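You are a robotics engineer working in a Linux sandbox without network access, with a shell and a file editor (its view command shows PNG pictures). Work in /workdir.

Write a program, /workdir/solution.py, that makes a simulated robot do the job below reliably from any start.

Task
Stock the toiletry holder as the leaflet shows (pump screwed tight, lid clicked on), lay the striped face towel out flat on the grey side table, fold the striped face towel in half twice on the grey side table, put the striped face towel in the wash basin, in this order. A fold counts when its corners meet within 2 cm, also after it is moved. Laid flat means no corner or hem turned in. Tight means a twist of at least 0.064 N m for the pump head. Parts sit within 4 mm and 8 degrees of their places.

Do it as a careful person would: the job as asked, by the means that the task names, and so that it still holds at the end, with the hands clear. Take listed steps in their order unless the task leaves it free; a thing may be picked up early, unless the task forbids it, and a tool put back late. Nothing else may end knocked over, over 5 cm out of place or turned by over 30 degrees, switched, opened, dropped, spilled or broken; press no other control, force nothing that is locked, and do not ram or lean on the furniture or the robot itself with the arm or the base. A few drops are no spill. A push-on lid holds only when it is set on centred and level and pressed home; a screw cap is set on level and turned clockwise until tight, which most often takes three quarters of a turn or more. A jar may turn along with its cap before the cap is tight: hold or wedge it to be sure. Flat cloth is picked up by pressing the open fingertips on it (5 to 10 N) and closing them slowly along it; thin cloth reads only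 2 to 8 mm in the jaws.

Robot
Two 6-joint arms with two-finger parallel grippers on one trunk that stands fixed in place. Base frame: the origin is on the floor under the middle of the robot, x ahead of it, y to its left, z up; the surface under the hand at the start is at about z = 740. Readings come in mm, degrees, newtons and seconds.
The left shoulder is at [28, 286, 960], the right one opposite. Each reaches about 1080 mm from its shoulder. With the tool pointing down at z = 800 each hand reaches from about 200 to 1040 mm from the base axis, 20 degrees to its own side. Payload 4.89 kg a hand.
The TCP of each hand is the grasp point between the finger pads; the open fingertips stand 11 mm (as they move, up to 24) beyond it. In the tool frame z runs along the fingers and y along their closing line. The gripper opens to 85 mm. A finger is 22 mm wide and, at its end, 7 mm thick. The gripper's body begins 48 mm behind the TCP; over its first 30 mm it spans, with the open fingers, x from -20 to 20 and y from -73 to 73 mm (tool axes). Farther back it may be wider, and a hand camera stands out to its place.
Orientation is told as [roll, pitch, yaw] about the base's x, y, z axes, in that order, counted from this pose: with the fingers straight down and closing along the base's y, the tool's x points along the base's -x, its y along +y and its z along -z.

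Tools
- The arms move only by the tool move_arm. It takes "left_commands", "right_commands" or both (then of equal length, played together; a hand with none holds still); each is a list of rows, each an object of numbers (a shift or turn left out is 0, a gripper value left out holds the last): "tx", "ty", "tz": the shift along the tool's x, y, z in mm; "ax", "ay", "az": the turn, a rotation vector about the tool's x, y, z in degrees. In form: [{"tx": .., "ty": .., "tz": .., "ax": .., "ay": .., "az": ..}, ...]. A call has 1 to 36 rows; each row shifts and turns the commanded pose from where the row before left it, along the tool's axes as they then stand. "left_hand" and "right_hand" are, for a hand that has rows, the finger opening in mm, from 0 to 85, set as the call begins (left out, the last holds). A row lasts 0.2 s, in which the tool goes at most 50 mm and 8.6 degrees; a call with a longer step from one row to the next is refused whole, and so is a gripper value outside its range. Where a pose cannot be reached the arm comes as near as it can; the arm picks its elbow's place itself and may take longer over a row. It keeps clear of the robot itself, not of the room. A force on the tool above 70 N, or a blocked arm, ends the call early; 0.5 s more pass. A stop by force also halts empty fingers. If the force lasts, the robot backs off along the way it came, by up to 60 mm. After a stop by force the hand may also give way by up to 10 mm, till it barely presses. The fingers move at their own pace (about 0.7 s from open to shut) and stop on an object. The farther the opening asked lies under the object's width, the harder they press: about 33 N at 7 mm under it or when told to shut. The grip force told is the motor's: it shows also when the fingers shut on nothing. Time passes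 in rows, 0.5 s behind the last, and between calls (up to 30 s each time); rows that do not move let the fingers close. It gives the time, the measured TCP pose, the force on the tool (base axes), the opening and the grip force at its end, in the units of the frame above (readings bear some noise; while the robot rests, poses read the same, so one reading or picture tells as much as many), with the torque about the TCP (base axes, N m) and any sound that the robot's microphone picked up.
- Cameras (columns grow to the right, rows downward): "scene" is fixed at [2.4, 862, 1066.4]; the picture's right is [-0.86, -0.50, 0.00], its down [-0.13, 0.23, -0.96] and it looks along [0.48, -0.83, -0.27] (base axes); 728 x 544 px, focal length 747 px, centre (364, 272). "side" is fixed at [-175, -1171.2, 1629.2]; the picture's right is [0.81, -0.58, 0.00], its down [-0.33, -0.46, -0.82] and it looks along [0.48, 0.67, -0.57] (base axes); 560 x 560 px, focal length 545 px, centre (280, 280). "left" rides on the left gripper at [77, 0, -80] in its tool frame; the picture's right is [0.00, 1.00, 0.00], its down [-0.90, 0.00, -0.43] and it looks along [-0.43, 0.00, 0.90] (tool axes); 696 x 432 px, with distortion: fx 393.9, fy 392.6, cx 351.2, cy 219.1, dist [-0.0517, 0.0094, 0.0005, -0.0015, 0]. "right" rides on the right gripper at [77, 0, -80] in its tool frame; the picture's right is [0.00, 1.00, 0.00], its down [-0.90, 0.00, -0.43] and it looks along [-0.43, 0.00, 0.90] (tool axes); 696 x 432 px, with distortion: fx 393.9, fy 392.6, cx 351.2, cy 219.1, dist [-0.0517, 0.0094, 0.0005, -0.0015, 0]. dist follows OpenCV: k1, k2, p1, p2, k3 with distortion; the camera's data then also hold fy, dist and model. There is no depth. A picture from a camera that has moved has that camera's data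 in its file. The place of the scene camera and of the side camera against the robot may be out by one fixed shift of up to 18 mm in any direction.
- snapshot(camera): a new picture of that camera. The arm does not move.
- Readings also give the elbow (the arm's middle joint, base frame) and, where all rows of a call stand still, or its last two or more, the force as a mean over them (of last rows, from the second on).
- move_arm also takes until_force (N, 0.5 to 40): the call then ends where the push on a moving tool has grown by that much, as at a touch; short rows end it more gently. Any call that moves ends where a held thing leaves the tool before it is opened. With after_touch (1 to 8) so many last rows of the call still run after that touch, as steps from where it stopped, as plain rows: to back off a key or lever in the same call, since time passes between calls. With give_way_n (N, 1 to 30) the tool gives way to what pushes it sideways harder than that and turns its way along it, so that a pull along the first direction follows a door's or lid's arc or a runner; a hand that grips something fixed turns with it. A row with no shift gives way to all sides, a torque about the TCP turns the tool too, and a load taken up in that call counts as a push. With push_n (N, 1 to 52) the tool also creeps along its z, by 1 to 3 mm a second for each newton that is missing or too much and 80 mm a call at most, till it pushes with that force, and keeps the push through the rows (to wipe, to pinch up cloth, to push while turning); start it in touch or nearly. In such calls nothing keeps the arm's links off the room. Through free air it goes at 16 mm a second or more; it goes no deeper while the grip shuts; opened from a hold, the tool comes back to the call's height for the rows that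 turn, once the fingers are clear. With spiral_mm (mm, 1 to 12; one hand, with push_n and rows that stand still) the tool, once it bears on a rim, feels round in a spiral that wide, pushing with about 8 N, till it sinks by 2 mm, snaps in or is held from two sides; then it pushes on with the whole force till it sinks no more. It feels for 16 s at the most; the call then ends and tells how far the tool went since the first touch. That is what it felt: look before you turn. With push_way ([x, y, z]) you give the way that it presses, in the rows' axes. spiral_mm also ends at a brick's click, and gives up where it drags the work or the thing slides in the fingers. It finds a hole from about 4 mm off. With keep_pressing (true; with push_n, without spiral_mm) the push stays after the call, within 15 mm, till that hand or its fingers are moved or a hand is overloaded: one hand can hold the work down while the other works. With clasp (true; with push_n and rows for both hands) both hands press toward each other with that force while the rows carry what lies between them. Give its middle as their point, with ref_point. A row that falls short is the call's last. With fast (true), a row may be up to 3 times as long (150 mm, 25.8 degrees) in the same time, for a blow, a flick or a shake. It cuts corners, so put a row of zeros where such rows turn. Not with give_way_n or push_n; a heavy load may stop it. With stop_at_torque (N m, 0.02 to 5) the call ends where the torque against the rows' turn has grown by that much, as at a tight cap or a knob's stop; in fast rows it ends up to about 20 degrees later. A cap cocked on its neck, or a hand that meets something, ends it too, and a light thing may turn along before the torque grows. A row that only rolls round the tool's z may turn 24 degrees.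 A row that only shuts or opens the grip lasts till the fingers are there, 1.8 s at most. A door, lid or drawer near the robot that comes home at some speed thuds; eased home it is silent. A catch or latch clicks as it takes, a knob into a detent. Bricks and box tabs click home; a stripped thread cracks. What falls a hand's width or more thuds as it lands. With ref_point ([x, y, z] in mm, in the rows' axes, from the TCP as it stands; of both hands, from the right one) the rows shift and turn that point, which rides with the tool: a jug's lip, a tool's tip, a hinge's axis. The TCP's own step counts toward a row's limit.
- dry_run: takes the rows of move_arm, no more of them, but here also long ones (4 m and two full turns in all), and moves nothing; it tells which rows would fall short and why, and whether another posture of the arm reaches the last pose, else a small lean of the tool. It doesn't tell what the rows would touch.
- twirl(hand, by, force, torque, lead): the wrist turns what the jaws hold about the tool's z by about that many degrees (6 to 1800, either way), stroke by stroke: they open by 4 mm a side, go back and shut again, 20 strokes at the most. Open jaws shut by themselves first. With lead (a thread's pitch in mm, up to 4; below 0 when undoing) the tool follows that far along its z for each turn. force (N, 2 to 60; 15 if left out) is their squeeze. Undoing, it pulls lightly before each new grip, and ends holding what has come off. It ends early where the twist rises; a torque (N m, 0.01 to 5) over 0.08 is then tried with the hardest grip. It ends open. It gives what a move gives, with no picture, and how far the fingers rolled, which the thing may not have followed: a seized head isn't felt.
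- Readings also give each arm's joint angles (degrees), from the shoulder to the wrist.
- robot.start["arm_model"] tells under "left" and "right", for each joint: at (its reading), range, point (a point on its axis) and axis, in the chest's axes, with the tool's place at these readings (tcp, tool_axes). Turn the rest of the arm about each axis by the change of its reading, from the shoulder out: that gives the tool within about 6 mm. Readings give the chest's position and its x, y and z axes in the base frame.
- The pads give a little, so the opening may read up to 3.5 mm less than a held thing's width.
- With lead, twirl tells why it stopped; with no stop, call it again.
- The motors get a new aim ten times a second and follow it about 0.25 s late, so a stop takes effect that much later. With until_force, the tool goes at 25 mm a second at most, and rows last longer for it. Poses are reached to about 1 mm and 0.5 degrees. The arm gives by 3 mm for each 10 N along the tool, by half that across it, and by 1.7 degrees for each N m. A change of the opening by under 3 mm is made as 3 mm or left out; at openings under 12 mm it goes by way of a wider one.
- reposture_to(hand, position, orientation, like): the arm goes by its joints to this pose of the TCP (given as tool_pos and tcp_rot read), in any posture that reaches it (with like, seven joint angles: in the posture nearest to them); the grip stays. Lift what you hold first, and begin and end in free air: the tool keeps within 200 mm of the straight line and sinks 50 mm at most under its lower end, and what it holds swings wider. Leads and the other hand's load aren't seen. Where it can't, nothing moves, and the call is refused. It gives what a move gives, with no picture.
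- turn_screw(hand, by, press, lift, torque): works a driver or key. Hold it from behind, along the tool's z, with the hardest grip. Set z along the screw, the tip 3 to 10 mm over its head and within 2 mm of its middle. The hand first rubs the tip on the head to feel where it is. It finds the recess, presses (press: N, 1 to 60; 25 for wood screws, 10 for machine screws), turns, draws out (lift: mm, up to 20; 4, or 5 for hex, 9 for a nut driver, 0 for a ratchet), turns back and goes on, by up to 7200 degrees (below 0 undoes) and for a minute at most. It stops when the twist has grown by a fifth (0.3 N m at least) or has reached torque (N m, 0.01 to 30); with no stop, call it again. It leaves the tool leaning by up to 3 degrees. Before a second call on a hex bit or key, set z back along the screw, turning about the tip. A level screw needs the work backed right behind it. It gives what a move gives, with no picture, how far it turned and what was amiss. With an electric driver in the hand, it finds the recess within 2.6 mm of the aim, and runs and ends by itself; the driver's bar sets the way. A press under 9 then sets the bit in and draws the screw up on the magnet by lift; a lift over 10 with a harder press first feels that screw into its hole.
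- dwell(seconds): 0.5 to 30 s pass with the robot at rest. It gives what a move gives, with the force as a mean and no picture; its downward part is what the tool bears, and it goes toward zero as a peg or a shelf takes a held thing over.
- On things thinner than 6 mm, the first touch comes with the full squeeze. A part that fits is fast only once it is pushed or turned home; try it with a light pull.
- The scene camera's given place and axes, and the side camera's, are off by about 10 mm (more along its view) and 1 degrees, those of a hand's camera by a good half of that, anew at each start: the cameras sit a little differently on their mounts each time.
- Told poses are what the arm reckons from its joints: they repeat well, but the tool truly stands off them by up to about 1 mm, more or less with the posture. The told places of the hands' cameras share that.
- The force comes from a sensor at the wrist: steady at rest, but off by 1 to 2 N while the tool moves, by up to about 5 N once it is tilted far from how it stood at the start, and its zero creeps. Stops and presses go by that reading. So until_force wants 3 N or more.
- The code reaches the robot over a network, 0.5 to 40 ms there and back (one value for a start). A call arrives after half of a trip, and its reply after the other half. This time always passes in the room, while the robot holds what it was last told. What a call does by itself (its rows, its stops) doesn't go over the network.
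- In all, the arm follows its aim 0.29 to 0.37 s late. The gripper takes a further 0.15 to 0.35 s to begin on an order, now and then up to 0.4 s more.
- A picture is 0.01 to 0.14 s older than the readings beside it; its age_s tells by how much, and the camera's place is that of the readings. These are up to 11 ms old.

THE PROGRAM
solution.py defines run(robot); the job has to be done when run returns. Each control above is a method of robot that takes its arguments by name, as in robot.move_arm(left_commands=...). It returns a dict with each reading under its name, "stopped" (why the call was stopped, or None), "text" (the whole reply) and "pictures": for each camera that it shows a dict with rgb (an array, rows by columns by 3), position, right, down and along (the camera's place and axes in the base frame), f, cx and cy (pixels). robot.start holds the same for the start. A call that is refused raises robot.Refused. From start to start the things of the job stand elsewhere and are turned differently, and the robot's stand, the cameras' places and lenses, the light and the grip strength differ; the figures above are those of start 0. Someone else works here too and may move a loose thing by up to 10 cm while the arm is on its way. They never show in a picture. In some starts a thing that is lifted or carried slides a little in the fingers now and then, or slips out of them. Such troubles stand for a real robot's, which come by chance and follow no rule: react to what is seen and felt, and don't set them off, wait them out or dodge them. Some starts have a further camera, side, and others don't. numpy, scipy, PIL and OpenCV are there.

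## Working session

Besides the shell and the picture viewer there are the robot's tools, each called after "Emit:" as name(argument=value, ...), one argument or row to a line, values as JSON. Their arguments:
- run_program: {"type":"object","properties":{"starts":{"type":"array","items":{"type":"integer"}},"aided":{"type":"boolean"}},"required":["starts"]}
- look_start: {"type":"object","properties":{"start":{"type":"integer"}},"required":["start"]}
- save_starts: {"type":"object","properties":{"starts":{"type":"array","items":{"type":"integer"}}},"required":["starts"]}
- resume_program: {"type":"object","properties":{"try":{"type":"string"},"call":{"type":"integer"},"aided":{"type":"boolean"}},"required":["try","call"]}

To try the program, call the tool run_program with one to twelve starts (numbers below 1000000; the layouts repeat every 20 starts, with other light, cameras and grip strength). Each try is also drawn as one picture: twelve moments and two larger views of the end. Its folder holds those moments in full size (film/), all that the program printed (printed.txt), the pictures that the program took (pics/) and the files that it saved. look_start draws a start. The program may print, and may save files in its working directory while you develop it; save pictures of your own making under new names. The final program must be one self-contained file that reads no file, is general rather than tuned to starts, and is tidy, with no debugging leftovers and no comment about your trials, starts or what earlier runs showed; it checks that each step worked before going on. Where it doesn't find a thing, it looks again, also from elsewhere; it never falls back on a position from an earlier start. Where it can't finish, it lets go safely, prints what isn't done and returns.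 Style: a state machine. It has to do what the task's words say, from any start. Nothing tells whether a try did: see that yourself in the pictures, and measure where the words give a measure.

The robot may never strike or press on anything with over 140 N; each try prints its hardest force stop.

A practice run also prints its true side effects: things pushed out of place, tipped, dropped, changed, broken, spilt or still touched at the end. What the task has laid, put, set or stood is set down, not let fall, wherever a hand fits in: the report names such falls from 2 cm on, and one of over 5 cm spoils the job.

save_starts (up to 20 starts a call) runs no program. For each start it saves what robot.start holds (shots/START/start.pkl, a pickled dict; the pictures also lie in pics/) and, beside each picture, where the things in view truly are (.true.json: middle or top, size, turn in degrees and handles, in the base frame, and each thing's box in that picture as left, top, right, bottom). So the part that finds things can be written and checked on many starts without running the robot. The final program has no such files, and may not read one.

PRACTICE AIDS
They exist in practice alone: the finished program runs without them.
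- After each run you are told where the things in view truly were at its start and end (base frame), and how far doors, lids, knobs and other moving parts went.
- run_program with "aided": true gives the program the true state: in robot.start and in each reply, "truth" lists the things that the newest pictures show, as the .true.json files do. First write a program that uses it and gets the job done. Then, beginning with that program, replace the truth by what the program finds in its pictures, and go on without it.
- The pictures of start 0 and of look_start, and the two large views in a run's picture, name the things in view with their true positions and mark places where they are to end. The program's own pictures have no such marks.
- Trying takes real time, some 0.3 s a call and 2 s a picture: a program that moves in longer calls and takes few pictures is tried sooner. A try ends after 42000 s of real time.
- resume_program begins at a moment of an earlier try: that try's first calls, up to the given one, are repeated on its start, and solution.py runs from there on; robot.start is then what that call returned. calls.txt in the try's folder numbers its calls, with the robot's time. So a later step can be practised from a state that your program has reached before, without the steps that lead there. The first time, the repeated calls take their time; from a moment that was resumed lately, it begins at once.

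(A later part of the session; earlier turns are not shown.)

Emit:
run_program(
  starts=[0,1,2,3,4,5,7,8,11,14,16,17],
  aided=true,
)

```text
start 0: the program ran to its end; ended at 91 s after 54 calls; force stops 1, the hardest at 81 N; side effects: wc basin was pushed out of place; picture: runs/017_start0/film.png
truly, at the start (base frame, mm): toiletry holder middle [591.0, 197.0, 763.0], turned 98.0 degrees; body wash bottle middle [424.0, 360.0, 786.0], turned 135.0 degrees; soap dish middle [434.0, 147.0, 755.0], turned -93.0 degrees; guest soap middle [347.0, 311.0, 757.0], turned -93.0 degrees; sipping beaker middle [315.0, 124.0, 781.0], turned 3.0 degrees; pump head middle [396.0, 232.0, 764.0], turned 104.0 degrees; spout lid middle [338.0, 231.0, 761.0], turned -93.0 degrees; striped face towel middle [502.0, -110.0, 763.0], its own corners [[585.0, -27.0, 743.0], [505.0, -152.0, 742.0], [535.0, -220.0, 743.0], [437.0, 30.0, 746.0]], 28% lying open; grey side table top [610.0, -120.0, 740.0], turned -90.0 degrees; basin top [445.0, -445.0, 744.0], turned -93.0 degrees; bed bath leaflet middle [828.0, -127.0, 873.0], turned -94.0 degrees; pump stand middle [438.0, 232.0, 771.0], turned -93.0 degrees; toiletry board middle [458.0, 225.0, 743.0], turned -93.0 degrees; wash basin middle [445.0, -445.0, 765.0], turned -93.0 degrees; green school t-shirt middle [778.0, 244.0, 772.0], its own corners (two of the hem, then the upper outer ends) [[699.0, 240.0, 741.0], [771.0, 248.0, 741.0], [827.0, 146.0, 741.0], [723.0, 321.0, 741.0]], the middle of its top edge [862.0, 221.0, 745.0], 20% lying open
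truly, at the end (base frame, mm): toiletry holder middle [591.0, 197.0, 763.0], turned 98.0 degrees; body wash bottle middle [424.0, 360.0, 786.0], turned 135.0 degrees; soap dish middle [434.0, 147.0, 755.0], turned -93.0 degrees; guest soap middle [347.0, 311.0, 757.0], turned -93.0 degrees; sipping beaker middle [315.0, 124.0, 781.0], turned 3.0 degrees; pump head middle [396.0, 232.0, 764.0], turned 104.0 degrees; spout lid middle [338.0, 231.0, 761.0], turned -93.0 degrees; striped face towel middle [566.0, -304.0, 754.0], its own corners [[671.0, -189.0, 743.0], [510.0, -415.0, 755.0], [350.0, -324.0, 782.0], [637.0, -227.0, 764.0]], 41% lying open; grey side table top [610.0, -120.0, 740.0], turned -90.0 degrees; basin top [443.0, -530.0, 744.0], turned -90.0 degrees; bed bath leaflet middle [828.0, -127.0, 873.0], turned -94.0 degrees; wash basin middle [443.0, -530.0, 765.0], turned -90.0 degrees; pile board middle [710.0, -430.0, 528.0], turned -90.0 degrees; green school t-shirt middle [778.0, 244.0, 772.0], its own corners (two of the hem, then the upper outer ends) [[699.0, 240.0, 741.0], [771.0, 248.0, 741.0], [827.0, 146.0, 741.0], [723.0, 321.0, 741.0]], the middle of its top edge [862.0, 221.0, 745.0], 20% lying open
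truly, parts that move: art kit box right side turns from 90 (shut) to 0 (open) degrees: 0 at the start, 0 to 0 on the way, 0 at the end
fold_long a hand was stopped on its way

start 1: the program ran to its end; ended at 67 s after 44 calls; force stops 0; side effects: wc basin was pushed out of place; wc towel is still touched; picture: runs/017_start1/film.png
truly, at the start (base frame, mm): toiletry holder middle [510.0, 225.0, 763.0], turned -90.0 degrees; body wash bottle middle [370.0, 323.0, 787.0], turned 42.0 degrees; soap dish middle [390.0, 145.0, 755.0], turned -90.0 degrees; guest soap middle [287.0, 339.0, 757.0], turned -54.0 degrees; sipping beaker middle [260.0, 106.0, 781.0], turned 82.0 degrees; pump head middle [415.0, 254.0, 764.0], turned 8.0 degrees; spout lid middle [290.0, 224.0, 761.0], turned -90.0 degrees; striped face towel middle [466.0, -134.0, 765.0], its own corners [[530.0, -21.0, 743.0], [462.0, -179.0, 742.0], [507.0, -246.0, 743.0], [373.0, -8.0, 746.0]], 28% lying open; grey side table top [560.0, -120.0, 740.0], turned -90.0 degrees; basin top [471.0, -450.0, 744.0], turned -84.0 degrees; green school t-shirt middle [728.0, 245.0, 772.0], its own corners (two of the hem, then the upper outer ends) [[649.0, 240.0, 741.0], [721.0, 248.0, 741.0], [777.0, 146.0, 741.0], [673.0, 322.0, 741.0]], the middle of its top edge [812.0, 222.0, 745.0], 20% lying open; wash basin middle [471.0, -450.0, 765.0], turned -84.0 degrees; bed bath leaflet middle [784.0, -130.0, 873.0], turned -87.0 degrees; spiral notebook middle [745.0, 550.0, 783.0], turned -180.0 degrees; pump stand middle [390.0, 231.0, 771.0], turned -90.0 degrees; toiletry board middle [410.0, 225.0, 743.0], turned -90.0 degrees
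truly, at the end (base frame, mm): toiletry holder middle [510.0, 225.0, 763.0], turned -90.0 degrees; body wash bottle middle [370.0, 323.0, 787.0], turned 42.0 degrees; soap dish middle [390.0, 145.0, 755.0], turned -90.0 degrees; guest soap middle [287.0, 339.0, 757.0], turned -54.0 degrees; sipping beaker middle [260.0, 106.0, 781.0], turned 82.0 degrees; pump head middle [415.0, 254.0, 764.0], turned 8.0 degrees; spout lid middle [290.0, 224.0, 761.0], turned -90.0 degrees; striped face towel middle [621.0, -85.0, 807.0], its own corners [[643.0, 110.0, 786.0], [554.0, -258.0, 748.0], [585.0, -249.0, 748.0], [622.0, -6.0, 1031.0]], 32% lying open; grey side table top [560.0, -120.0, 740.0], turned -90.0 degrees; basin top [476.0, -506.0, 744.0], turned -88.0 degrees; bed bath leaflet middle [784.0, -130.0, 873.0], turned -87.0 degrees; green school t-shirt middle [728.0, 245.0, 772.0], its own corners (two of the hem, then the upper outer ends) [[649.0, 240.0, 741.0], [721.0, 248.0, 741.0], [777.0, 146.0, 741.0], [673.0, 322.0, 741.0]], the middle of its top edge [812.0, 222.0, 745.0], 20% lying open; wash basin middle [476.0, -506.0, 765.0], turned -88.0 degrees; toiletry board middle [410.0, 225.0, 743.0], turned -90.0 degrees; pump stand middle [390.0, 231.0, 771.0], turned -90.0 degrees
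spread a hand was stopped: stopped in row 15 (right hand): the held thing left the tool; the commanded pose is now the measured one

start 2: the program ran to its end; ended at 105 s after 72 calls; force stops 0; side effects: wc towel is still touched; picture: runs/017_start2/film.png
truly, at the start (base frame, mm): toiletry holder middle [570.0, 323.0, 763.0], turned -95.0 degrees; body wash bottle middle [471.0, 436.0, 787.0], turned -109.0 degrees; soap dish middle [444.0, 253.0, 755.0], turned -95.0 degrees; guest soap middle [299.0, 435.0, 755.0], turned -22.0 degrees; sipping beaker middle [320.0, 240.0, 781.0], turned -166.0 degrees; pump head middle [437.0, 318.0, 765.0], turned -29.0 degrees; spout lid middle [316.0, 326.0, 761.0], turned -112.0 degrees; striped face towel middle [499.0, -30.0, 765.0], its own corners [[581.0, 46.0, 743.0], [495.0, -81.0, 742.0], [531.0, -145.0, 743.0], [419.0, 98.0, 746.0]], 28% lying open; grey side table top [610.0, -20.0, 740.0], turned -90.0 degrees; basin top [490.0, -395.0, 744.0], turned -90.0 degrees; pump stand middle [451.0, 339.0, 771.0], turned -95.0 degrees; toiletry board middle [470.0, 331.0, 743.0], turned -95.0 degrees; bed bath leaflet middle [775.0, -18.0, 873.0], turned -85.0 degrees; wash basin middle [490.0, -395.0, 765.0], turned -90.0 degrees; green school t-shirt middle [778.0, 344.0, 772.0], its own corners (two of the hem, then the upper outer ends) [[699.0, 340.0, 741.0], [771.0, 348.0, 741.0], [827.0, 246.0, 741.0], [723.0, 421.0, 741.0]], the middle of its top edge [862.0, 321.0, 745.0], 20% lying open
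truly, at the end (base frame, mm): toiletry holder middle [570.0, 323.0, 763.0], turned -95.0 degrees; body wash bottle middle [471.0, 436.0, 787.0], turned -109.0 degrees; soap dish middle [444.0, 253.0, 755.0], turned -95.0 degrees; guest soap middle [299.0, 435.0, 755.0], turned -22.0 degrees; sipping beaker middle [320.0, 240.0, 781.0], turned -166.0 degrees; pump head middle [437.0, 318.0, 765.0], turned -29.0 degrees; spout lid middle [316.0, 326.0, 761.0], turned -112.0 degrees; striped face towel middle [470.0, -40.0, 743.0], its own corners [[594.0, 165.0, 741.0], [569.0, -249.0, 741.0], [321.0, -243.0, 743.0], [354.0, 169.0, 748.0]], 93% lying open; grey side table top [610.0, -20.0, 740.0], turned -90.0 degrees; basin top [490.0, -412.0, 744.0], turned -90.0 degrees; wash basin middle [490.0, -412.0, 765.0], turned -90.0 degrees; toiletry board middle [470.0, 331.0, 743.0], turned -95.0 degrees; pump stand middle [451.0, 339.0, 771.0], turned -95.0 degrees; bed bath leaflet middle [775.0, -18.0, 873.0], turned -85.0 degrees; folded green t-shirt middle [620.0, -331.0, 541.0], turned -91.0 degrees; green school t-shirt middle [778.0, 344.0, 772.0], its own corners (two of the hem, then the upper outer ends) [[699.0, 340.0, 741.0], [771.0, 348.0, 741.0], [827.0, 246.0, 741.0], [723.0, 421.0, 741.0]], the middle of its top edge [862.0, 321.0, 745.0], 20% lying open
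fold_long a corner was missed

start 3: the program ran to its end; ended at 170 s after 102 calls; force stops 0; side effects: none; picture: runs/017_start3/film.png
truly, at the start (base frame, mm): toiletry holder middle [656.0, 205.0, 761.0], turned -93.0 degrees; body wash bottle middle [495.0, 388.0, 787.0], turned -75.0 degrees; soap dish middle [512.0, 211.0, 755.0], turned 76.0 degrees; guest soap middle [357.0, 162.0, 757.0], turned -19.0 degrees; sipping beaker middle [623.0, 374.0, 781.0], turned -122.0 degrees; pump head middle [520.0, 305.0, 758.0], turned -162.0 degrees; spout lid middle [354.0, 286.0, 761.0], turned 141.0 degrees; striped face towel middle [568.0, -63.0, 765.0], its own corners [[642.0, 39.0, 743.0], [569.0, -107.0, 742.0], [618.0, -165.0, 746.0], [507.0, 82.0, 746.0]], 28% lying open; grey side table top [660.0, -70.0, 740.0], turned -90.0 degrees; basin top [511.0, -422.0, 744.0], turned -89.0 degrees; bed bath leaflet middle [861.0, -42.0, 873.0], turned -93.0 degrees; pump stand middle [488.0, 289.0, 771.0], turned -91.0 degrees; toiletry board middle [508.0, 283.0, 743.0], turned -91.0 degrees; green school t-shirt middle [828.0, 295.0, 772.0], its own corners (two of the hem, then the upper outer ends) [[749.0, 290.0, 741.0], [821.0, 298.0, 741.0], [877.0, 196.0, 741.0], [773.0, 372.0, 741.0]], the middle of its top edge [912.0, 272.0, 745.0], 20% lying open; wash basin middle [511.0, -422.0, 765.0], turned -89.0 degrees
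truly, at the end (base frame, mm): toiletry holder middle [656.0, 205.0, 761.0], turned -93.0 degrees; body wash bottle middle [495.0, 388.0, 787.0], turned -75.0 degrees; soap dish middle [512.0, 211.0, 755.0], turned 76.0 degrees; guest soap middle [357.0, 162.0, 757.0], turned -19.0 degrees; sipping beaker middle [623.0, 374.0, 781.0], turned -122.0 degrees; pump head middle [520.0, 305.0, 758.0], turned -162.0 degrees; spout lid middle [354.0, 286.0, 761.0], turned 141.0 degrees; striped face towel middle [552.0, -424.0, 756.0], its own corners [[476.0, -351.0, 755.0], [453.0, -366.0, 754.0], [419.0, -376.0, 747.0], [504.0, -323.0, 754.0]], 32% lying open; grey side table top [660.0, -70.0, 740.0], turned -90.0 degrees; basin top [511.0, -422.0, 744.0], turned -90.0 degrees; wash basin middle [511.0, -422.0, 765.0], turned -90.0 degrees; pump stand middle [488.0, 289.0, 771.0], turned -91.0 degrees; toiletry board middle [508.0, 283.0, 743.0], turned -91.0 degrees; folded green t-shirt middle [660.0, -384.0, 562.0], turned -89.0 degrees; folded green t-shirt middle [670.0, -380.0, 541.0], turned -91.0 degrees
truly, parts that move: art kit box lid turns from 90 (shut) to 0 (open) degrees: 0 at the start, 0 to 0 on the way, 0 at the end

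start 4: the program ran to its end; ended at 77 s after 57 calls; force stops 0; side effects: wc towel is still touched; picture: runs/017_start4/film.png
truly, at the start (base frame, mm): toiletry holder middle [652.0, 243.0, 763.0], turned 85.0 degrees; body wash bottle middle [565.0, 426.0, 783.0], turned 87.0 degrees; soap dish middle [540.0, 195.0, 755.0], turned -90.0 degrees; guest soap middle [461.0, 386.0, 757.0], turned 12.0 degrees; sipping beaker middle [438.0, 190.0, 781.0], turned -90.0 degrees; pump head middle [517.0, 294.0, 764.0], turned -123.0 degrees; spout lid middle [421.0, 293.0, 761.0], turned 155.0 degrees; striped face towel middle [600.0, -91.0, 764.0], its own corners [[670.0, 15.0, 743.0], [599.0, -142.0, 742.0], [642.0, -201.0, 743.0], [509.0, 37.0, 746.0]], 28% lying open; grey side table top [710.0, -70.0, 740.0], turned -90.0 degrees; basin top [639.0, -430.0, 744.0], turned -85.0 degrees; green school t-shirt middle [878.0, 294.0, 772.0], its own corners (two of the hem, then the upper outer ends) [[799.0, 290.0, 741.0], [871.0, 298.0, 741.0], [927.0, 196.0, 741.0], [823.0, 371.0, 741.0]], the middle of its top edge [962.0, 271.0, 745.0], 20% lying open; pump stand middle [540.0, 281.0, 771.0], turned -90.0 degrees; toiletry board middle [560.0, 275.0, 743.0], turned -90.0 degrees; spiral notebook middle [895.0, 600.0, 783.0], turned -180.0 degrees; bed bath leaflet middle [909.0, -73.0, 873.0], turned -88.0 degrees; wash basin middle [639.0, -430.0, 765.0], turned -85.0 degrees
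truly, at the end (base frame, mm): toiletry holder middle [652.0, 243.0, 763.0], turned 85.0 degrees; body wash bottle middle [565.0, 426.0, 783.0], turned 87.0 degrees; soap dish middle [540.0, 195.0, 755.0], turned -90.0 degrees; guest soap middle [461.0, 386.0, 757.0], turned 12.0 degrees; sipping beaker middle [438.0, 190.0, 781.0], turned -90.0 degrees; pump head middle [517.0, 294.0, 764.0], turned -123.0 degrees; spout lid middle [421.0, 293.0, 761.0], turned 155.0 degrees; striped face towel middle [756.0, -54.0, 807.0], its own corners [[818.0, 136.0, 787.0], [657.0, -163.0, 747.0], [657.0, -211.0, 743.0], [769.0, 21.0, 1030.0]], 31% lying open; grey side table top [710.0, -70.0, 740.0], turned -90.0 degrees; basin top [644.0, -481.0, 744.0], turned -90.0 degrees; bed bath leaflet middle [909.0, -73.0, 873.0], turned -88.0 degrees; green school t-shirt middle [878.0, 294.0, 772.0], its own corners (two of the hem, then the upper outer ends) [[799.0, 290.0, 741.0], [871.0, 298.0, 741.0], [927.0, 196.0, 741.0], [823.0, 371.0, 741.0]], the middle of its top edge [962.0, 271.0, 745.0], 20% lying open; wash basin middle [644.0, -481.0, 765.0], turned -90.0 degrees; toiletry board middle [560.0, 275.0, 743.0], turned -90.0 degrees; pump stand middle [540.0, 281.0, 771.0], turned -90.0 degrees
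spread a hand was stopped: stopped in row 16 (right hand): the held thing left the tool; the commanded pose is now the measured one

start 5: the program ran to its end; ended at 105 s after 72 calls; force stops 0; side effects: wc basin was pushed out of place; wc towel is still touched; picture: runs/017_start5/film.png
truly, at the start (base frame, mm): toiletry holder middle [614.0, 356.0, 763.0], turned 101.0 degrees; body wash bottle middle [505.0, 463.0, 787.0], turned -63.0 degrees; soap dish middle [490.0, 295.0, 755.0], turned -90.0 degrees; guest soap middle [426.0, 485.0, 757.0], turned 171.0 degrees; sipping beaker middle [388.0, 290.0, 781.0], turned -90.0 degrees; pump head middle [484.0, 381.0, 785.0], turned -90.0 degrees; spout lid middle [402.0, 372.0, 761.0], turned -90.0 degrees; striped face towel middle [544.0, 32.0, 765.0], its own corners [[618.0, 129.0, 743.0], [541.0, -15.0, 742.0], [577.0, -83.0, 743.0], [463.0, 169.0, 746.0]], 28% lying open; grey side table top [660.0, 30.0, 740.0], turned -90.0 degrees; basin top [512.0, -315.0, 744.0], turned -79.0 degrees; pump stand middle [490.0, 381.0, 771.0], turned -90.0 degrees; toiletry board middle [510.0, 375.0, 743.0], turned -90.0 degrees; wash basin middle [512.0, -315.0, 765.0], turned -79.0 degrees; bed bath leaflet middle [890.0, 25.0, 873.0], turned -92.0 degrees; green school t-shirt middle [828.0, 394.0, 772.0], its own corners (two of the hem, then the upper outer ends) [[749.0, 390.0, 741.0], [821.0, 398.0, 741.0], [877.0, 296.0, 741.0], [773.0, 471.0, 741.0]], the middle of its top edge [912.0, 371.0, 745.0], 20% lying open
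truly, at the end (base frame, mm): toiletry holder middle [614.0, 356.0, 763.0], turned 101.0 degrees; body wash bottle middle [505.0, 463.0, 787.0], turned -63.0 degrees; soap dish middle [490.0, 295.0, 755.0], turned -90.0 degrees; guest soap middle [426.0, 485.0, 757.0], turned 171.0 degrees; sipping beaker middle [388.0, 290.0, 781.0], turned -90.0 degrees; pump head middle [484.0, 381.0, 785.0], turned -90.0 degrees; spout lid middle [402.0, 372.0, 761.0], turned -90.0 degrees; striped face towel middle [546.0, 4.0, 743.0], its own corners [[672.0, 217.0, 741.0], [656.0, -192.0, 741.0], [417.0, -206.0, 746.0], [413.0, 210.0, 748.0]], 96% lying open; grey side table top [660.0, 30.0, 740.0], turned -90.0 degrees; basin top [519.0, -374.0, 744.0], turned -84.0 degrees; folded green t-shirt middle [660.0, -285.0, 562.0], turned -89.0 degrees; toiletry board middle [510.0, 375.0, 743.0], turned -90.0 degrees; wash basin middle [519.0, -374.0, 765.0], turned -84.0 degrees; folded green t-shirt middle [670.0, -281.0, 541.0], turned -91.0 degrees; green school t-shirt middle [828.0, 394.0, 772.0], its own corners (two of the hem, then the upper outer ends) [[749.0, 390.0, 741.0], [821.0, 398.0, 741.0], [877.0, 296.0, 741.0], [773.0, 471.0, 741.0]], the middle of its top edge [912.0, 371.0, 745.0], 20% lying open; pump stand middle [490.0, 381.0, 771.0], turned -90.0 degrees
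fold_long a corner was missed

start 7: the program ran to its end; ended at 70 s after 44 calls; force stops 0; side effects: wc towel is still touched; picture: runs/017_start7/film.png
truly, at the start (base frame, mm): toiletry holder middle [603.0, 314.0, 762.0], turned 83.0 degrees; body wash bottle middle [478.0, 372.0, 787.0], turned -170.0 degrees; soap dish middle [490.0, 195.0, 755.0], turned -90.0 degrees; guest soap middle [378.0, 392.0, 757.0], turned -84.0 degrees; sipping beaker middle [337.0, 178.0, 779.0], turned 29.0 degrees; pump head middle [464.0, 285.0, 765.0], turned 145.0 degrees; spout lid middle [402.0, 275.0, 761.0], turned -176.0 degrees; striped face towel middle [532.0, -88.0, 765.0], its own corners [[589.0, 22.0, 743.0], [528.0, -136.0, 742.0], [576.0, -199.0, 743.0], [443.0, 38.0, 746.0]], 28% lying open; grey side table top [660.0, -70.0, 740.0], turned -90.0 degrees; basin top [563.0, -417.0, 744.0], turned -95.0 degrees; green school t-shirt middle [828.0, 294.0, 772.0], its own corners (two of the hem, then the upper outer ends) [[749.0, 290.0, 741.0], [821.0, 298.0, 741.0], [877.0, 196.0, 741.0], [773.0, 371.0, 741.0]], the middle of its top edge [912.0, 271.0, 745.0], 20% lying open; pump stand middle [490.0, 281.0, 771.0], turned -90.0 degrees; toiletry board middle [510.0, 275.0, 743.0], turned -90.0 degrees; spiral notebook middle [845.0, 600.0, 783.0], turned -180.0 degrees; wash basin middle [563.0, -417.0, 765.0], turned -95.0 degrees; bed bath leaflet middle [879.0, -57.0, 873.0], turned -89.0 degrees
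truly, at the end (base frame, mm): toiletry holder middle [603.0, 314.0, 762.0], turned 83.0 degrees; body wash bottle middle [478.0, 372.0, 787.0], turned -170.0 degrees; soap dish middle [490.0, 195.0, 755.0], turned -90.0 degrees; guest soap middle [378.0, 392.0, 757.0], turned -84.0 degrees; sipping beaker middle [337.0, 178.0, 779.0], turned 29.0 degrees; pump head middle [464.0, 285.0, 765.0], turned 145.0 degrees; spout lid middle [402.0, 275.0, 761.0], turned -176.0 degrees; striped face towel middle [533.0, -93.0, 772.0], its own corners [[591.0, 21.0, 743.0], [532.0, -142.0, 743.0], [580.0, -203.0, 851.0], [437.0, 48.0, 743.0]], 30% lying open; grey side table top [660.0, -70.0, 740.0], turned -90.0 degrees; basin top [559.0, -457.0, 744.0], turned -92.0 degrees; pump stand middle [490.0, 281.0, 771.0], turned -90.0 degrees; toiletry board middle [510.0, 275.0, 743.0], turned -90.0 degrees; wash basin middle [559.0, -457.0, 765.0], turned -92.0 degrees; bed bath leaflet middle [879.0, -57.0, 873.0], turned -89.0 degrees; folded green t-shirt middle [660.0, -385.0, 562.0], turned -89.0 degrees; folded green t-shirt middle [670.0, -381.0, 541.0], turned -91.0 degrees
spread a hand was stopped: stopped in row 4 (left hand): the held thing left the tool; the commanded pose is now the measured one

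start 8: the program ran to its end; ended at 63 s after 44 calls; force stops 0; side effects: wc basin was pushed out of place; wc towel is still touched; picture: runs/017_start8/film.png
truly, at the start (base frame, mm): toiletry holder middle [613.0, 282.0, 763.0], turned -88.0 degrees; body wash bottle middle [517.0, 375.0, 787.0], turned 35.0 degrees; soap dish middle [495.0, 198.0, 755.0], turned -88.0 degrees; guest soap middle [401.0, 383.0, 757.0], turned 13.0 degrees; sipping beaker middle [396.0, 145.0, 779.0], turned 19.0 degrees; pump head middle [526.0, 290.0, 758.0], turned 113.0 degrees; spout lid middle [393.0, 274.0, 761.0], turned -88.0 degrees; striped face towel middle [541.0, -73.0, 765.0], its own corners [[612.0, 32.0, 743.0], [535.0, -119.0, 742.0], [580.0, -183.0, 743.0], [452.0, 58.0, 746.0]], 27% lying open; grey side table top [660.0, -70.0, 740.0], turned -90.0 degrees; basin top [525.0, -393.0, 744.0], turned -80.0 degrees; pump stand middle [493.0, 284.0, 771.0], turned -88.0 degrees; toiletry board middle [513.0, 279.0, 743.0], turned -88.0 degrees; wash basin middle [525.0, -393.0, 765.0], turned -80.0 degrees; bed bath leaflet middle [889.0, -51.0, 873.0], turned -90.0 degrees
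truly, at the end (base frame, mm): toiletry holder middle [613.0, 282.0, 763.0], turned -88.0 degrees; body wash bottle middle [517.0, 375.0, 787.0], turned 35.0 degrees; soap dish middle [495.0, 198.0, 755.0], turned -88.0 degrees; guest soap middle [401.0, 383.0, 757.0], turned 13.0 degrees; sipping beaker middle [396.0, 145.0, 779.0], turned 19.0 degrees; pump head middle [526.0, 290.0, 758.0], turned 113.0 degrees; spout lid middle [393.0, 274.0, 761.0], turned -88.0 degrees; striped face towel middle [719.0, -40.0, 806.0], its own corners [[773.0, 133.0, 780.0], [628.0, -202.0, 748.0], [667.0, -212.0, 751.0], [721.0, 42.0, 1026.0]], 30% lying open; grey side table top [660.0, -70.0, 740.0], turned -90.0 degrees; basin top [532.0, -460.0, 744.0], turned -85.0 degrees; bed bath leaflet middle [889.0, -51.0, 873.0], turned -90.0 degrees; green school t-shirt middle [828.0, 294.0, 772.0], its own corners (two of the hem, then the upper outer ends) [[749.0, 290.0, 741.0], [821.0, 298.0, 741.0], [877.0, 196.0, 741.0], [773.0, 371.0, 741.0]], the middle of its top edge [912.0, 271.0, 745.0], 20% lying open; wash basin middle [532.0, -460.0, 765.0], turned -85.0 degrees; toiletry board middle [513.0, 279.0, 743.0], turned -88.0 degrees; pump stand middle [493.0, 284.0, 771.0], turned -88.0 degrees
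spread a hand was stopped: stopped in row 14 (right hand): the held thing left the tool; the commanded pose is now the measured one

start 11: the program ran to its end; ended at 89 s after 57 calls; force stops 0; side effects: wc basin was pushed out of place; picture: runs/017_start11/film.png
truly, at the start (base frame, mm): toiletry holder middle [539.0, 253.0, 762.0], turned 76.0 degrees; body wash bottle middle [426.0, 420.0, 787.0], turned 72.0 degrees; soap dish middle [386.0, 249.0, 755.0], turned -92.0 degrees; guest soap middle [266.0, 419.0, 757.0], turned 142.0 degrees; sipping beaker middle [534.0, 433.0, 781.0], turned 37.0 degrees; pump head middle [417.0, 313.0, 758.0], turned -48.0 degrees; spout lid middle [318.0, 324.0, 761.0], turned 167.0 degrees; striped face towel middle [466.0, -34.0, 765.0], its own corners [[530.0, 79.0, 743.0], [462.0, -80.0, 742.0], [507.0, -146.0, 743.0], [373.0, 92.0, 746.0]], 28% lying open; grey side table top [560.0, -20.0, 740.0], turned -90.0 degrees; basin top [405.0, -347.0, 744.0], turned -91.0 degrees; bed bath leaflet middle [773.0, -10.0, 873.0], turned -93.0 degrees; pump stand middle [388.0, 335.0, 771.0], turned -92.0 degrees; toiletry board middle [408.0, 328.0, 743.0], turned -92.0 degrees; wash basin middle [405.0, -347.0, 765.0], turned -91.0 degrees; green school t-shirt middle [728.0, 344.0, 772.0], its own corners (two of the hem, then the upper outer ends) [[649.0, 340.0, 741.0], [721.0, 348.0, 741.0], [777.0, 246.0, 741.0], [673.0, 421.0, 741.0]], the middle of its top edge [812.0, 321.0, 745.0], 20% lying open
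truly, at the end (base frame, mm): toiletry holder middle [539.0, 253.0, 762.0], turned 76.0 degrees; body wash bottle middle [426.0, 420.0, 787.0], turned 72.0 degrees; soap dish middle [386.0, 249.0, 755.0], turned -92.0 degrees; guest soap middle [266.0, 419.0, 757.0], turned 142.0 degrees; sipping beaker middle [534.0, 433.0, 781.0], turned 37.0 degrees; pump head middle [417.0, 313.0, 758.0], turned -48.0 degrees; spout lid middle [318.0, 324.0, 761.0], turned 167.0 degrees; striped face towel middle [538.0, 61.0, 754.0], its own corners [[554.0, 50.0, 783.0], [657.0, -57.0, 743.0], [647.0, -64.0, 798.0], [308.0, 116.0, 752.0]], 42% lying open; grey side table top [560.0, -20.0, 740.0], turned -90.0 degrees; basin top [404.0, -459.0, 744.0], turned -90.0 degrees; bed bath leaflet middle [773.0, -10.0, 873.0], turned -93.0 degrees; green school t-shirt middle [728.0, 344.0, 772.0], its own corners (two of the hem, then the upper outer ends) [[649.0, 340.0, 741.0], [721.0, 348.0, 741.0], [777.0, 246.0, 741.0], [673.0, 421.0, 741.0]], the middle of its top edge [812.0, 321.0, 745.0], 20% lying open
fold_long a hand was stopped: stopped in row 1 (left hand): the arm was blocked (hand on the other arm); the commanded pose is now the measured one

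start 14: the program ran to its end; ended at 168 s after 102 calls; force stops 0; side effects: none; picture: runs/017_start14/film.png
truly, at the start (base frame, mm): toiletry holder middle [683.0, 307.0, 762.0], turned 74.0 degrees; body wash bottle middle [575.0, 476.0, 787.0], turned 5.0 degrees; soap dish middle [523.0, 303.0, 755.0], turned 11.0 degrees; guest soap middle [458.0, 478.0, 757.0], turned -93.0 degrees; sipping beaker middle [417.0, 265.0, 781.0], turned -90.0 degrees; pump head middle [564.0, 443.0, 767.0], turned 73.0 degrees; spout lid middle [416.0, 384.0, 761.0], turned 121.0 degrees; striped face towel middle [595.0, 9.0, 765.0], its own corners [[658.0, 120.0, 743.0], [591.0, -39.0, 742.0], [633.0, -103.0, 743.0], [502.0, 137.0, 746.0]], 28% lying open; grey side table top [710.0, 30.0, 740.0], turned -90.0 degrees; basin top [571.0, -324.0, 744.0], turned -93.0 degrees; pump stand middle [540.0, 381.0, 771.0], turned -90.0 degrees; bed bath leaflet middle [919.0, 28.0, 873.0], turned -89.0 degrees; wash basin middle [571.0, -324.0, 765.0], turned -93.0 degrees; toiletry board middle [560.0, 375.0, 743.0], turned -90.0 degrees
truly, at the end (base frame, mm): toiletry holder middle [683.0, 307.0, 762.0], turned 74.0 degrees; body wash bottle middle [575.0, 476.0, 787.0], turned 5.0 degrees; soap dish middle [523.0, 303.0, 755.0], turned 11.0 degrees; guest soap middle [458.0, 478.0, 757.0], turned -93.0 degrees; sipping beaker middle [417.0, 265.0, 781.0], turned -90.0 degrees; pump head middle [564.0, 443.0, 767.0], turned 73.0 degrees; spout lid middle [416.0, 384.0, 761.0], turned 121.0 degrees; striped face towel middle [594.0, -321.0, 758.0], its own corners [[685.0, -407.0, 750.0], [661.0, -394.0, 747.0], [563.0, -423.0, 776.0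], [725.0, -365.0, 747.0]], 30% lying open; grey side table top [710.0, 30.0, 740.0], turned -90.0 degrees; basin top [571.0, -325.0, 744.0], turned -90.0 degrees; wash basin middle [571.0, -325.0, 765.0], turned -90.0 degrees; pump stand middle [540.0, 381.0, 771.0], turned -90.0 degrees; toiletry board middle [560.0, 375.0, 743.0], turned -90.0 degrees; folded green t-shirt middle [710.0, -285.0, 562.0], turned -89.0 degrees; folded green t-shirt middle [720.0, -281.0, 541.0], turned -91.0 degrees

start 16: the program ran to its end; ended at 133 s after 87 calls; force stops 0; side effects: wc beaker on the floor; picture: runs/017_start16/film.png
truly, at the start (base frame, mm): toiletry holder middle [590.0, 376.0, 763.0], turned -108.0 degrees; body wash bottle middle [420.0, 485.0, 787.0], turned 127.0 degrees; soap dish middle [440.0, 295.0, 755.0], turned -90.0 degrees; guest soap middle [308.0, 462.0, 757.0], turned -118.0 degrees; sipping beaker middle [313.0, 243.0, 779.0], turned -72.0 degrees; pump head middle [428.0, 357.0, 763.0], turned -32.0 degrees; spout lid middle [340.0, 374.0, 761.0], turned -90.0 degrees; striped face towel middle [483.0, 27.0, 764.0], its own corners [[543.0, 140.0, 743.0], [479.0, -20.0, 742.0], [521.0, -87.0, 743.0], [397.0, 157.0, 746.0]], 29% lying open; grey side table top [610.0, 30.0, 740.0], turned -90.0 degrees; basin top [587.0, -338.0, 744.0], turned -91.0 degrees; pump stand middle [440.0, 381.0, 771.0], turned -90.0 degrees; toiletry board middle [460.0, 375.0, 743.0], turned -90.0 degrees; green school t-shirt middle [778.0, 394.0, 772.0], its own corners (two of the hem, then the upper outer ends) [[699.0, 390.0, 741.0], [771.0, 398.0, 741.0], [827.0, 296.0, 741.0], [723.0, 471.0, 741.0]], the middle of its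 top edge [862.0, 371.0, 745.0], 20% lying open; bed bath leaflet middle [741.0, 19.0, 873.0], turned -89.0 degrees; wash basin middle [587.0, -338.0, 765.0], turned -91.0 degrees; spiral notebook middle [795.0, 700.0, 783.0], turned -180.0 degrees
truly, at the end (base frame, mm): toiletry holder middle [590.0, 376.0, 763.0], turned -108.0 degrees; body wash bottle middle [420.0, 485.0, 787.0], turned 127.0 degrees; soap dish middle [440.0, 296.0, 755.0], turned -90.0 degrees; guest soap middle [308.0, 463.0, 757.0], turned -118.0 degrees; sipping beaker middle [404.0, 110.0, 24.0], turned 111.0 degrees; pump head middle [428.0, 357.0, 764.0], turned -33.0 degrees; spout lid middle [340.0, 375.0, 761.0], turned -90.0 degrees; striped face towel middle [304.0, -84.0, 756.0], its own corners [[294.0, -170.0, 768.0], [312.0, -160.0, 754.0], [241.0, -199.0, 746.0], [232.0, -95.0, 728.0]], 26% lying open; grey side table top [610.0, 30.0, 740.0], turned -90.0 degrees; basin top [586.0, -356.0, 744.0], turned -90.0 degrees; pump stand middle [440.0, 382.0, 771.0], turned -90.0 degrees; toiletry board middle [460.0, 376.0, 743.0], turned -90.0 degrees; bed bath leaflet middle [741.0, 19.0, 873.0], turned -89.0 degrees; wash basin middle [586.0, -356.0, 765.0], turned -90.0 degrees; green school t-shirt middle [778.0, 394.0, 772.0], its own corners (two of the hem, then the upper outer ends) [[699.0, 390.0, 741.0], [771.0, 398.0, 741.0], [827.0, 296.0, 741.0], [723.0, 471.0, 741.0]], the middle of its top edge [862.0, 371.0, 745.0], 20% lying open
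truly, parts that move: art kit box right front ear turns from 90 (shut) to 0 (open) degrees: -0 at the start, -0 to -0 on the way, -0 at the end
stow the hand was stopped: stopped in row 5 (right hand): the held thing left the tool; the commanded pose is now the measured one

start 17: the program ran to its end; ended at 70 s after 44 calls; force stops 0; side effects: wc towel is still touched; picture: runs/017_start17/film.png
truly, at the start (base frame, mm): toiletry holder middle [660.0, 325.0, 763.0], turned -90.0 degrees; body wash bottle middle [529.0, 428.0, 787.0], turned -156.0 degrees; soap dish middle [531.0, 262.0, 755.0], turned 92.0 degrees; guest soap middle [424.0, 410.0, 757.0], turned 147.0 degrees; sipping beaker middle [403.0, 223.0, 781.0], turned 80.0 degrees; pump head middle [534.0, 331.0, 785.0], turned -90.0 degrees; spout lid middle [422.0, 323.0, 761.0], turned -107.0 degrees; striped face towel middle [615.0, -49.0, 765.0], its own corners [[678.0, 63.0, 743.0], [612.0, -96.0, 742.0], [653.0, -161.0, 743.0], [522.0, 79.0, 746.0]], 28% lying open; grey side table top [710.0, -20.0, 740.0], turned -90.0 degrees; basin top [601.0, -377.0, 744.0], turned -94.0 degrees; pump stand middle [540.0, 331.0, 771.0], turned -90.0 degrees; toiletry board middle [560.0, 325.0, 743.0], turned -90.0 degrees; wash basin middle [601.0, -377.0, 765.0], turned -94.0 degrees; bed bath leaflet middle [850.0, -9.0, 873.0], turned -88.0 degrees; green school t-shirt middle [878.0, 344.0, 772.0], its own corners (two of the hem, then the upper outer ends) [[799.0, 340.0, 741.0], [871.0, 348.0, 741.0], [927.0, 246.0, 741.0], [823.0, 421.0, 741.0]], the middle of its top edge [962.0, 321.0, 745.0], 20% lying open
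truly, at the end (base frame, mm): toiletry holder middle [660.0, 325.0, 763.0], turned -90.0 degrees; body wash bottle middle [529.0, 428.0, 787.0], turned -156.0 degrees; soap dish middle [531.0, 262.0, 755.0], turned 92.0 degrees; guest soap middle [424.0, 410.0, 757.0], turned 147.0 degrees; sipping beaker middle [403.0, 223.0, 781.0], turned 80.0 degrees; pump head middle [534.0, 331.0, 785.0], turned -90.0 degrees; spout lid middle [422.0, 323.0, 761.0], turned -107.0 degrees; striped face towel middle [616.0, -53.0, 769.0], its own corners [[678.0, 66.0, 743.0], [615.0, -91.0, 742.0], [654.0, -163.0, 825.0], [517.0, 84.0, 746.0]], 30% lying open; grey side table top [710.0, -20.0, 740.0], turned -90.0 degrees; basin top [598.0, -407.0, 744.0], turned -91.0 degrees; bed bath leaflet middle [850.0, -9.0, 873.0], turned -88.0 degrees; pump stand middle [540.0, 331.0, 771.0], turned -90.0 degrees; toiletry board middle [560.0, 325.0, 743.0], turned -90.0 degrees; wash basin middle [598.0, -407.0, 765.0], turned -91.0 degrees; folded green t-shirt middle [710.0, -335.0, 562.0], turned -89.0 degrees; folded green t-shirt middle [720.0, -331.0, 541.0], turned -91.0 degrees
spread a hand was stopped: stopped in row 3 (left hand): the held thing left the tool; the commanded pose is now the measured one
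```

```bash
cd /workdir; ls; ls runs | tail -30; wc -l prog/*
```

```text
ba.json
ba.py
build.sh
dev_tail.py
devlib.py
dims.py
dims2.py
dv.py
ed.py
lg.py
lib.py
mont.py
notes.txt
nts.py
o1.txt
o2.txt
pics
prog
rectv.py
runs
shots
solution.py
src
start0
t1.py
t2.py
t3.py
t4.py
t5.py
t6.py
t7.py
t8.py
t9.py
t_cal.py
t_dry.py
t_find.py
t_hold.py
t_plan.py
t_table.py
times.py
truth.py
v
x.py
x1.py
014_start17
014_start18
014_start2
014_start4
014_start5
015_start21
015_start22
015_start23
015_start25
015_start27
015_start28
015_start29
015_start31
015_start32
015_start35
015_start36
015_start37
016_start0
017_start0
017_start1
017_start11
017_start14
017_start16
017_start17
017_start2
017_start3
017_start4
017_start5
017_start7
017_start8
   83 prog/00_head.py
  142 prog/10_shapes.py
  163 prog/20_vision.py
  154 prog/25_parts.py
  133 prog/30_table.py
   78 prog/35_cloth.py
  157 prog/40_robot.py
  158 prog/50_plan.py
  158 prog/55_scene.py
  350 prog/60_stock.py
  219 prog/70_towel.py
 1795 total
```

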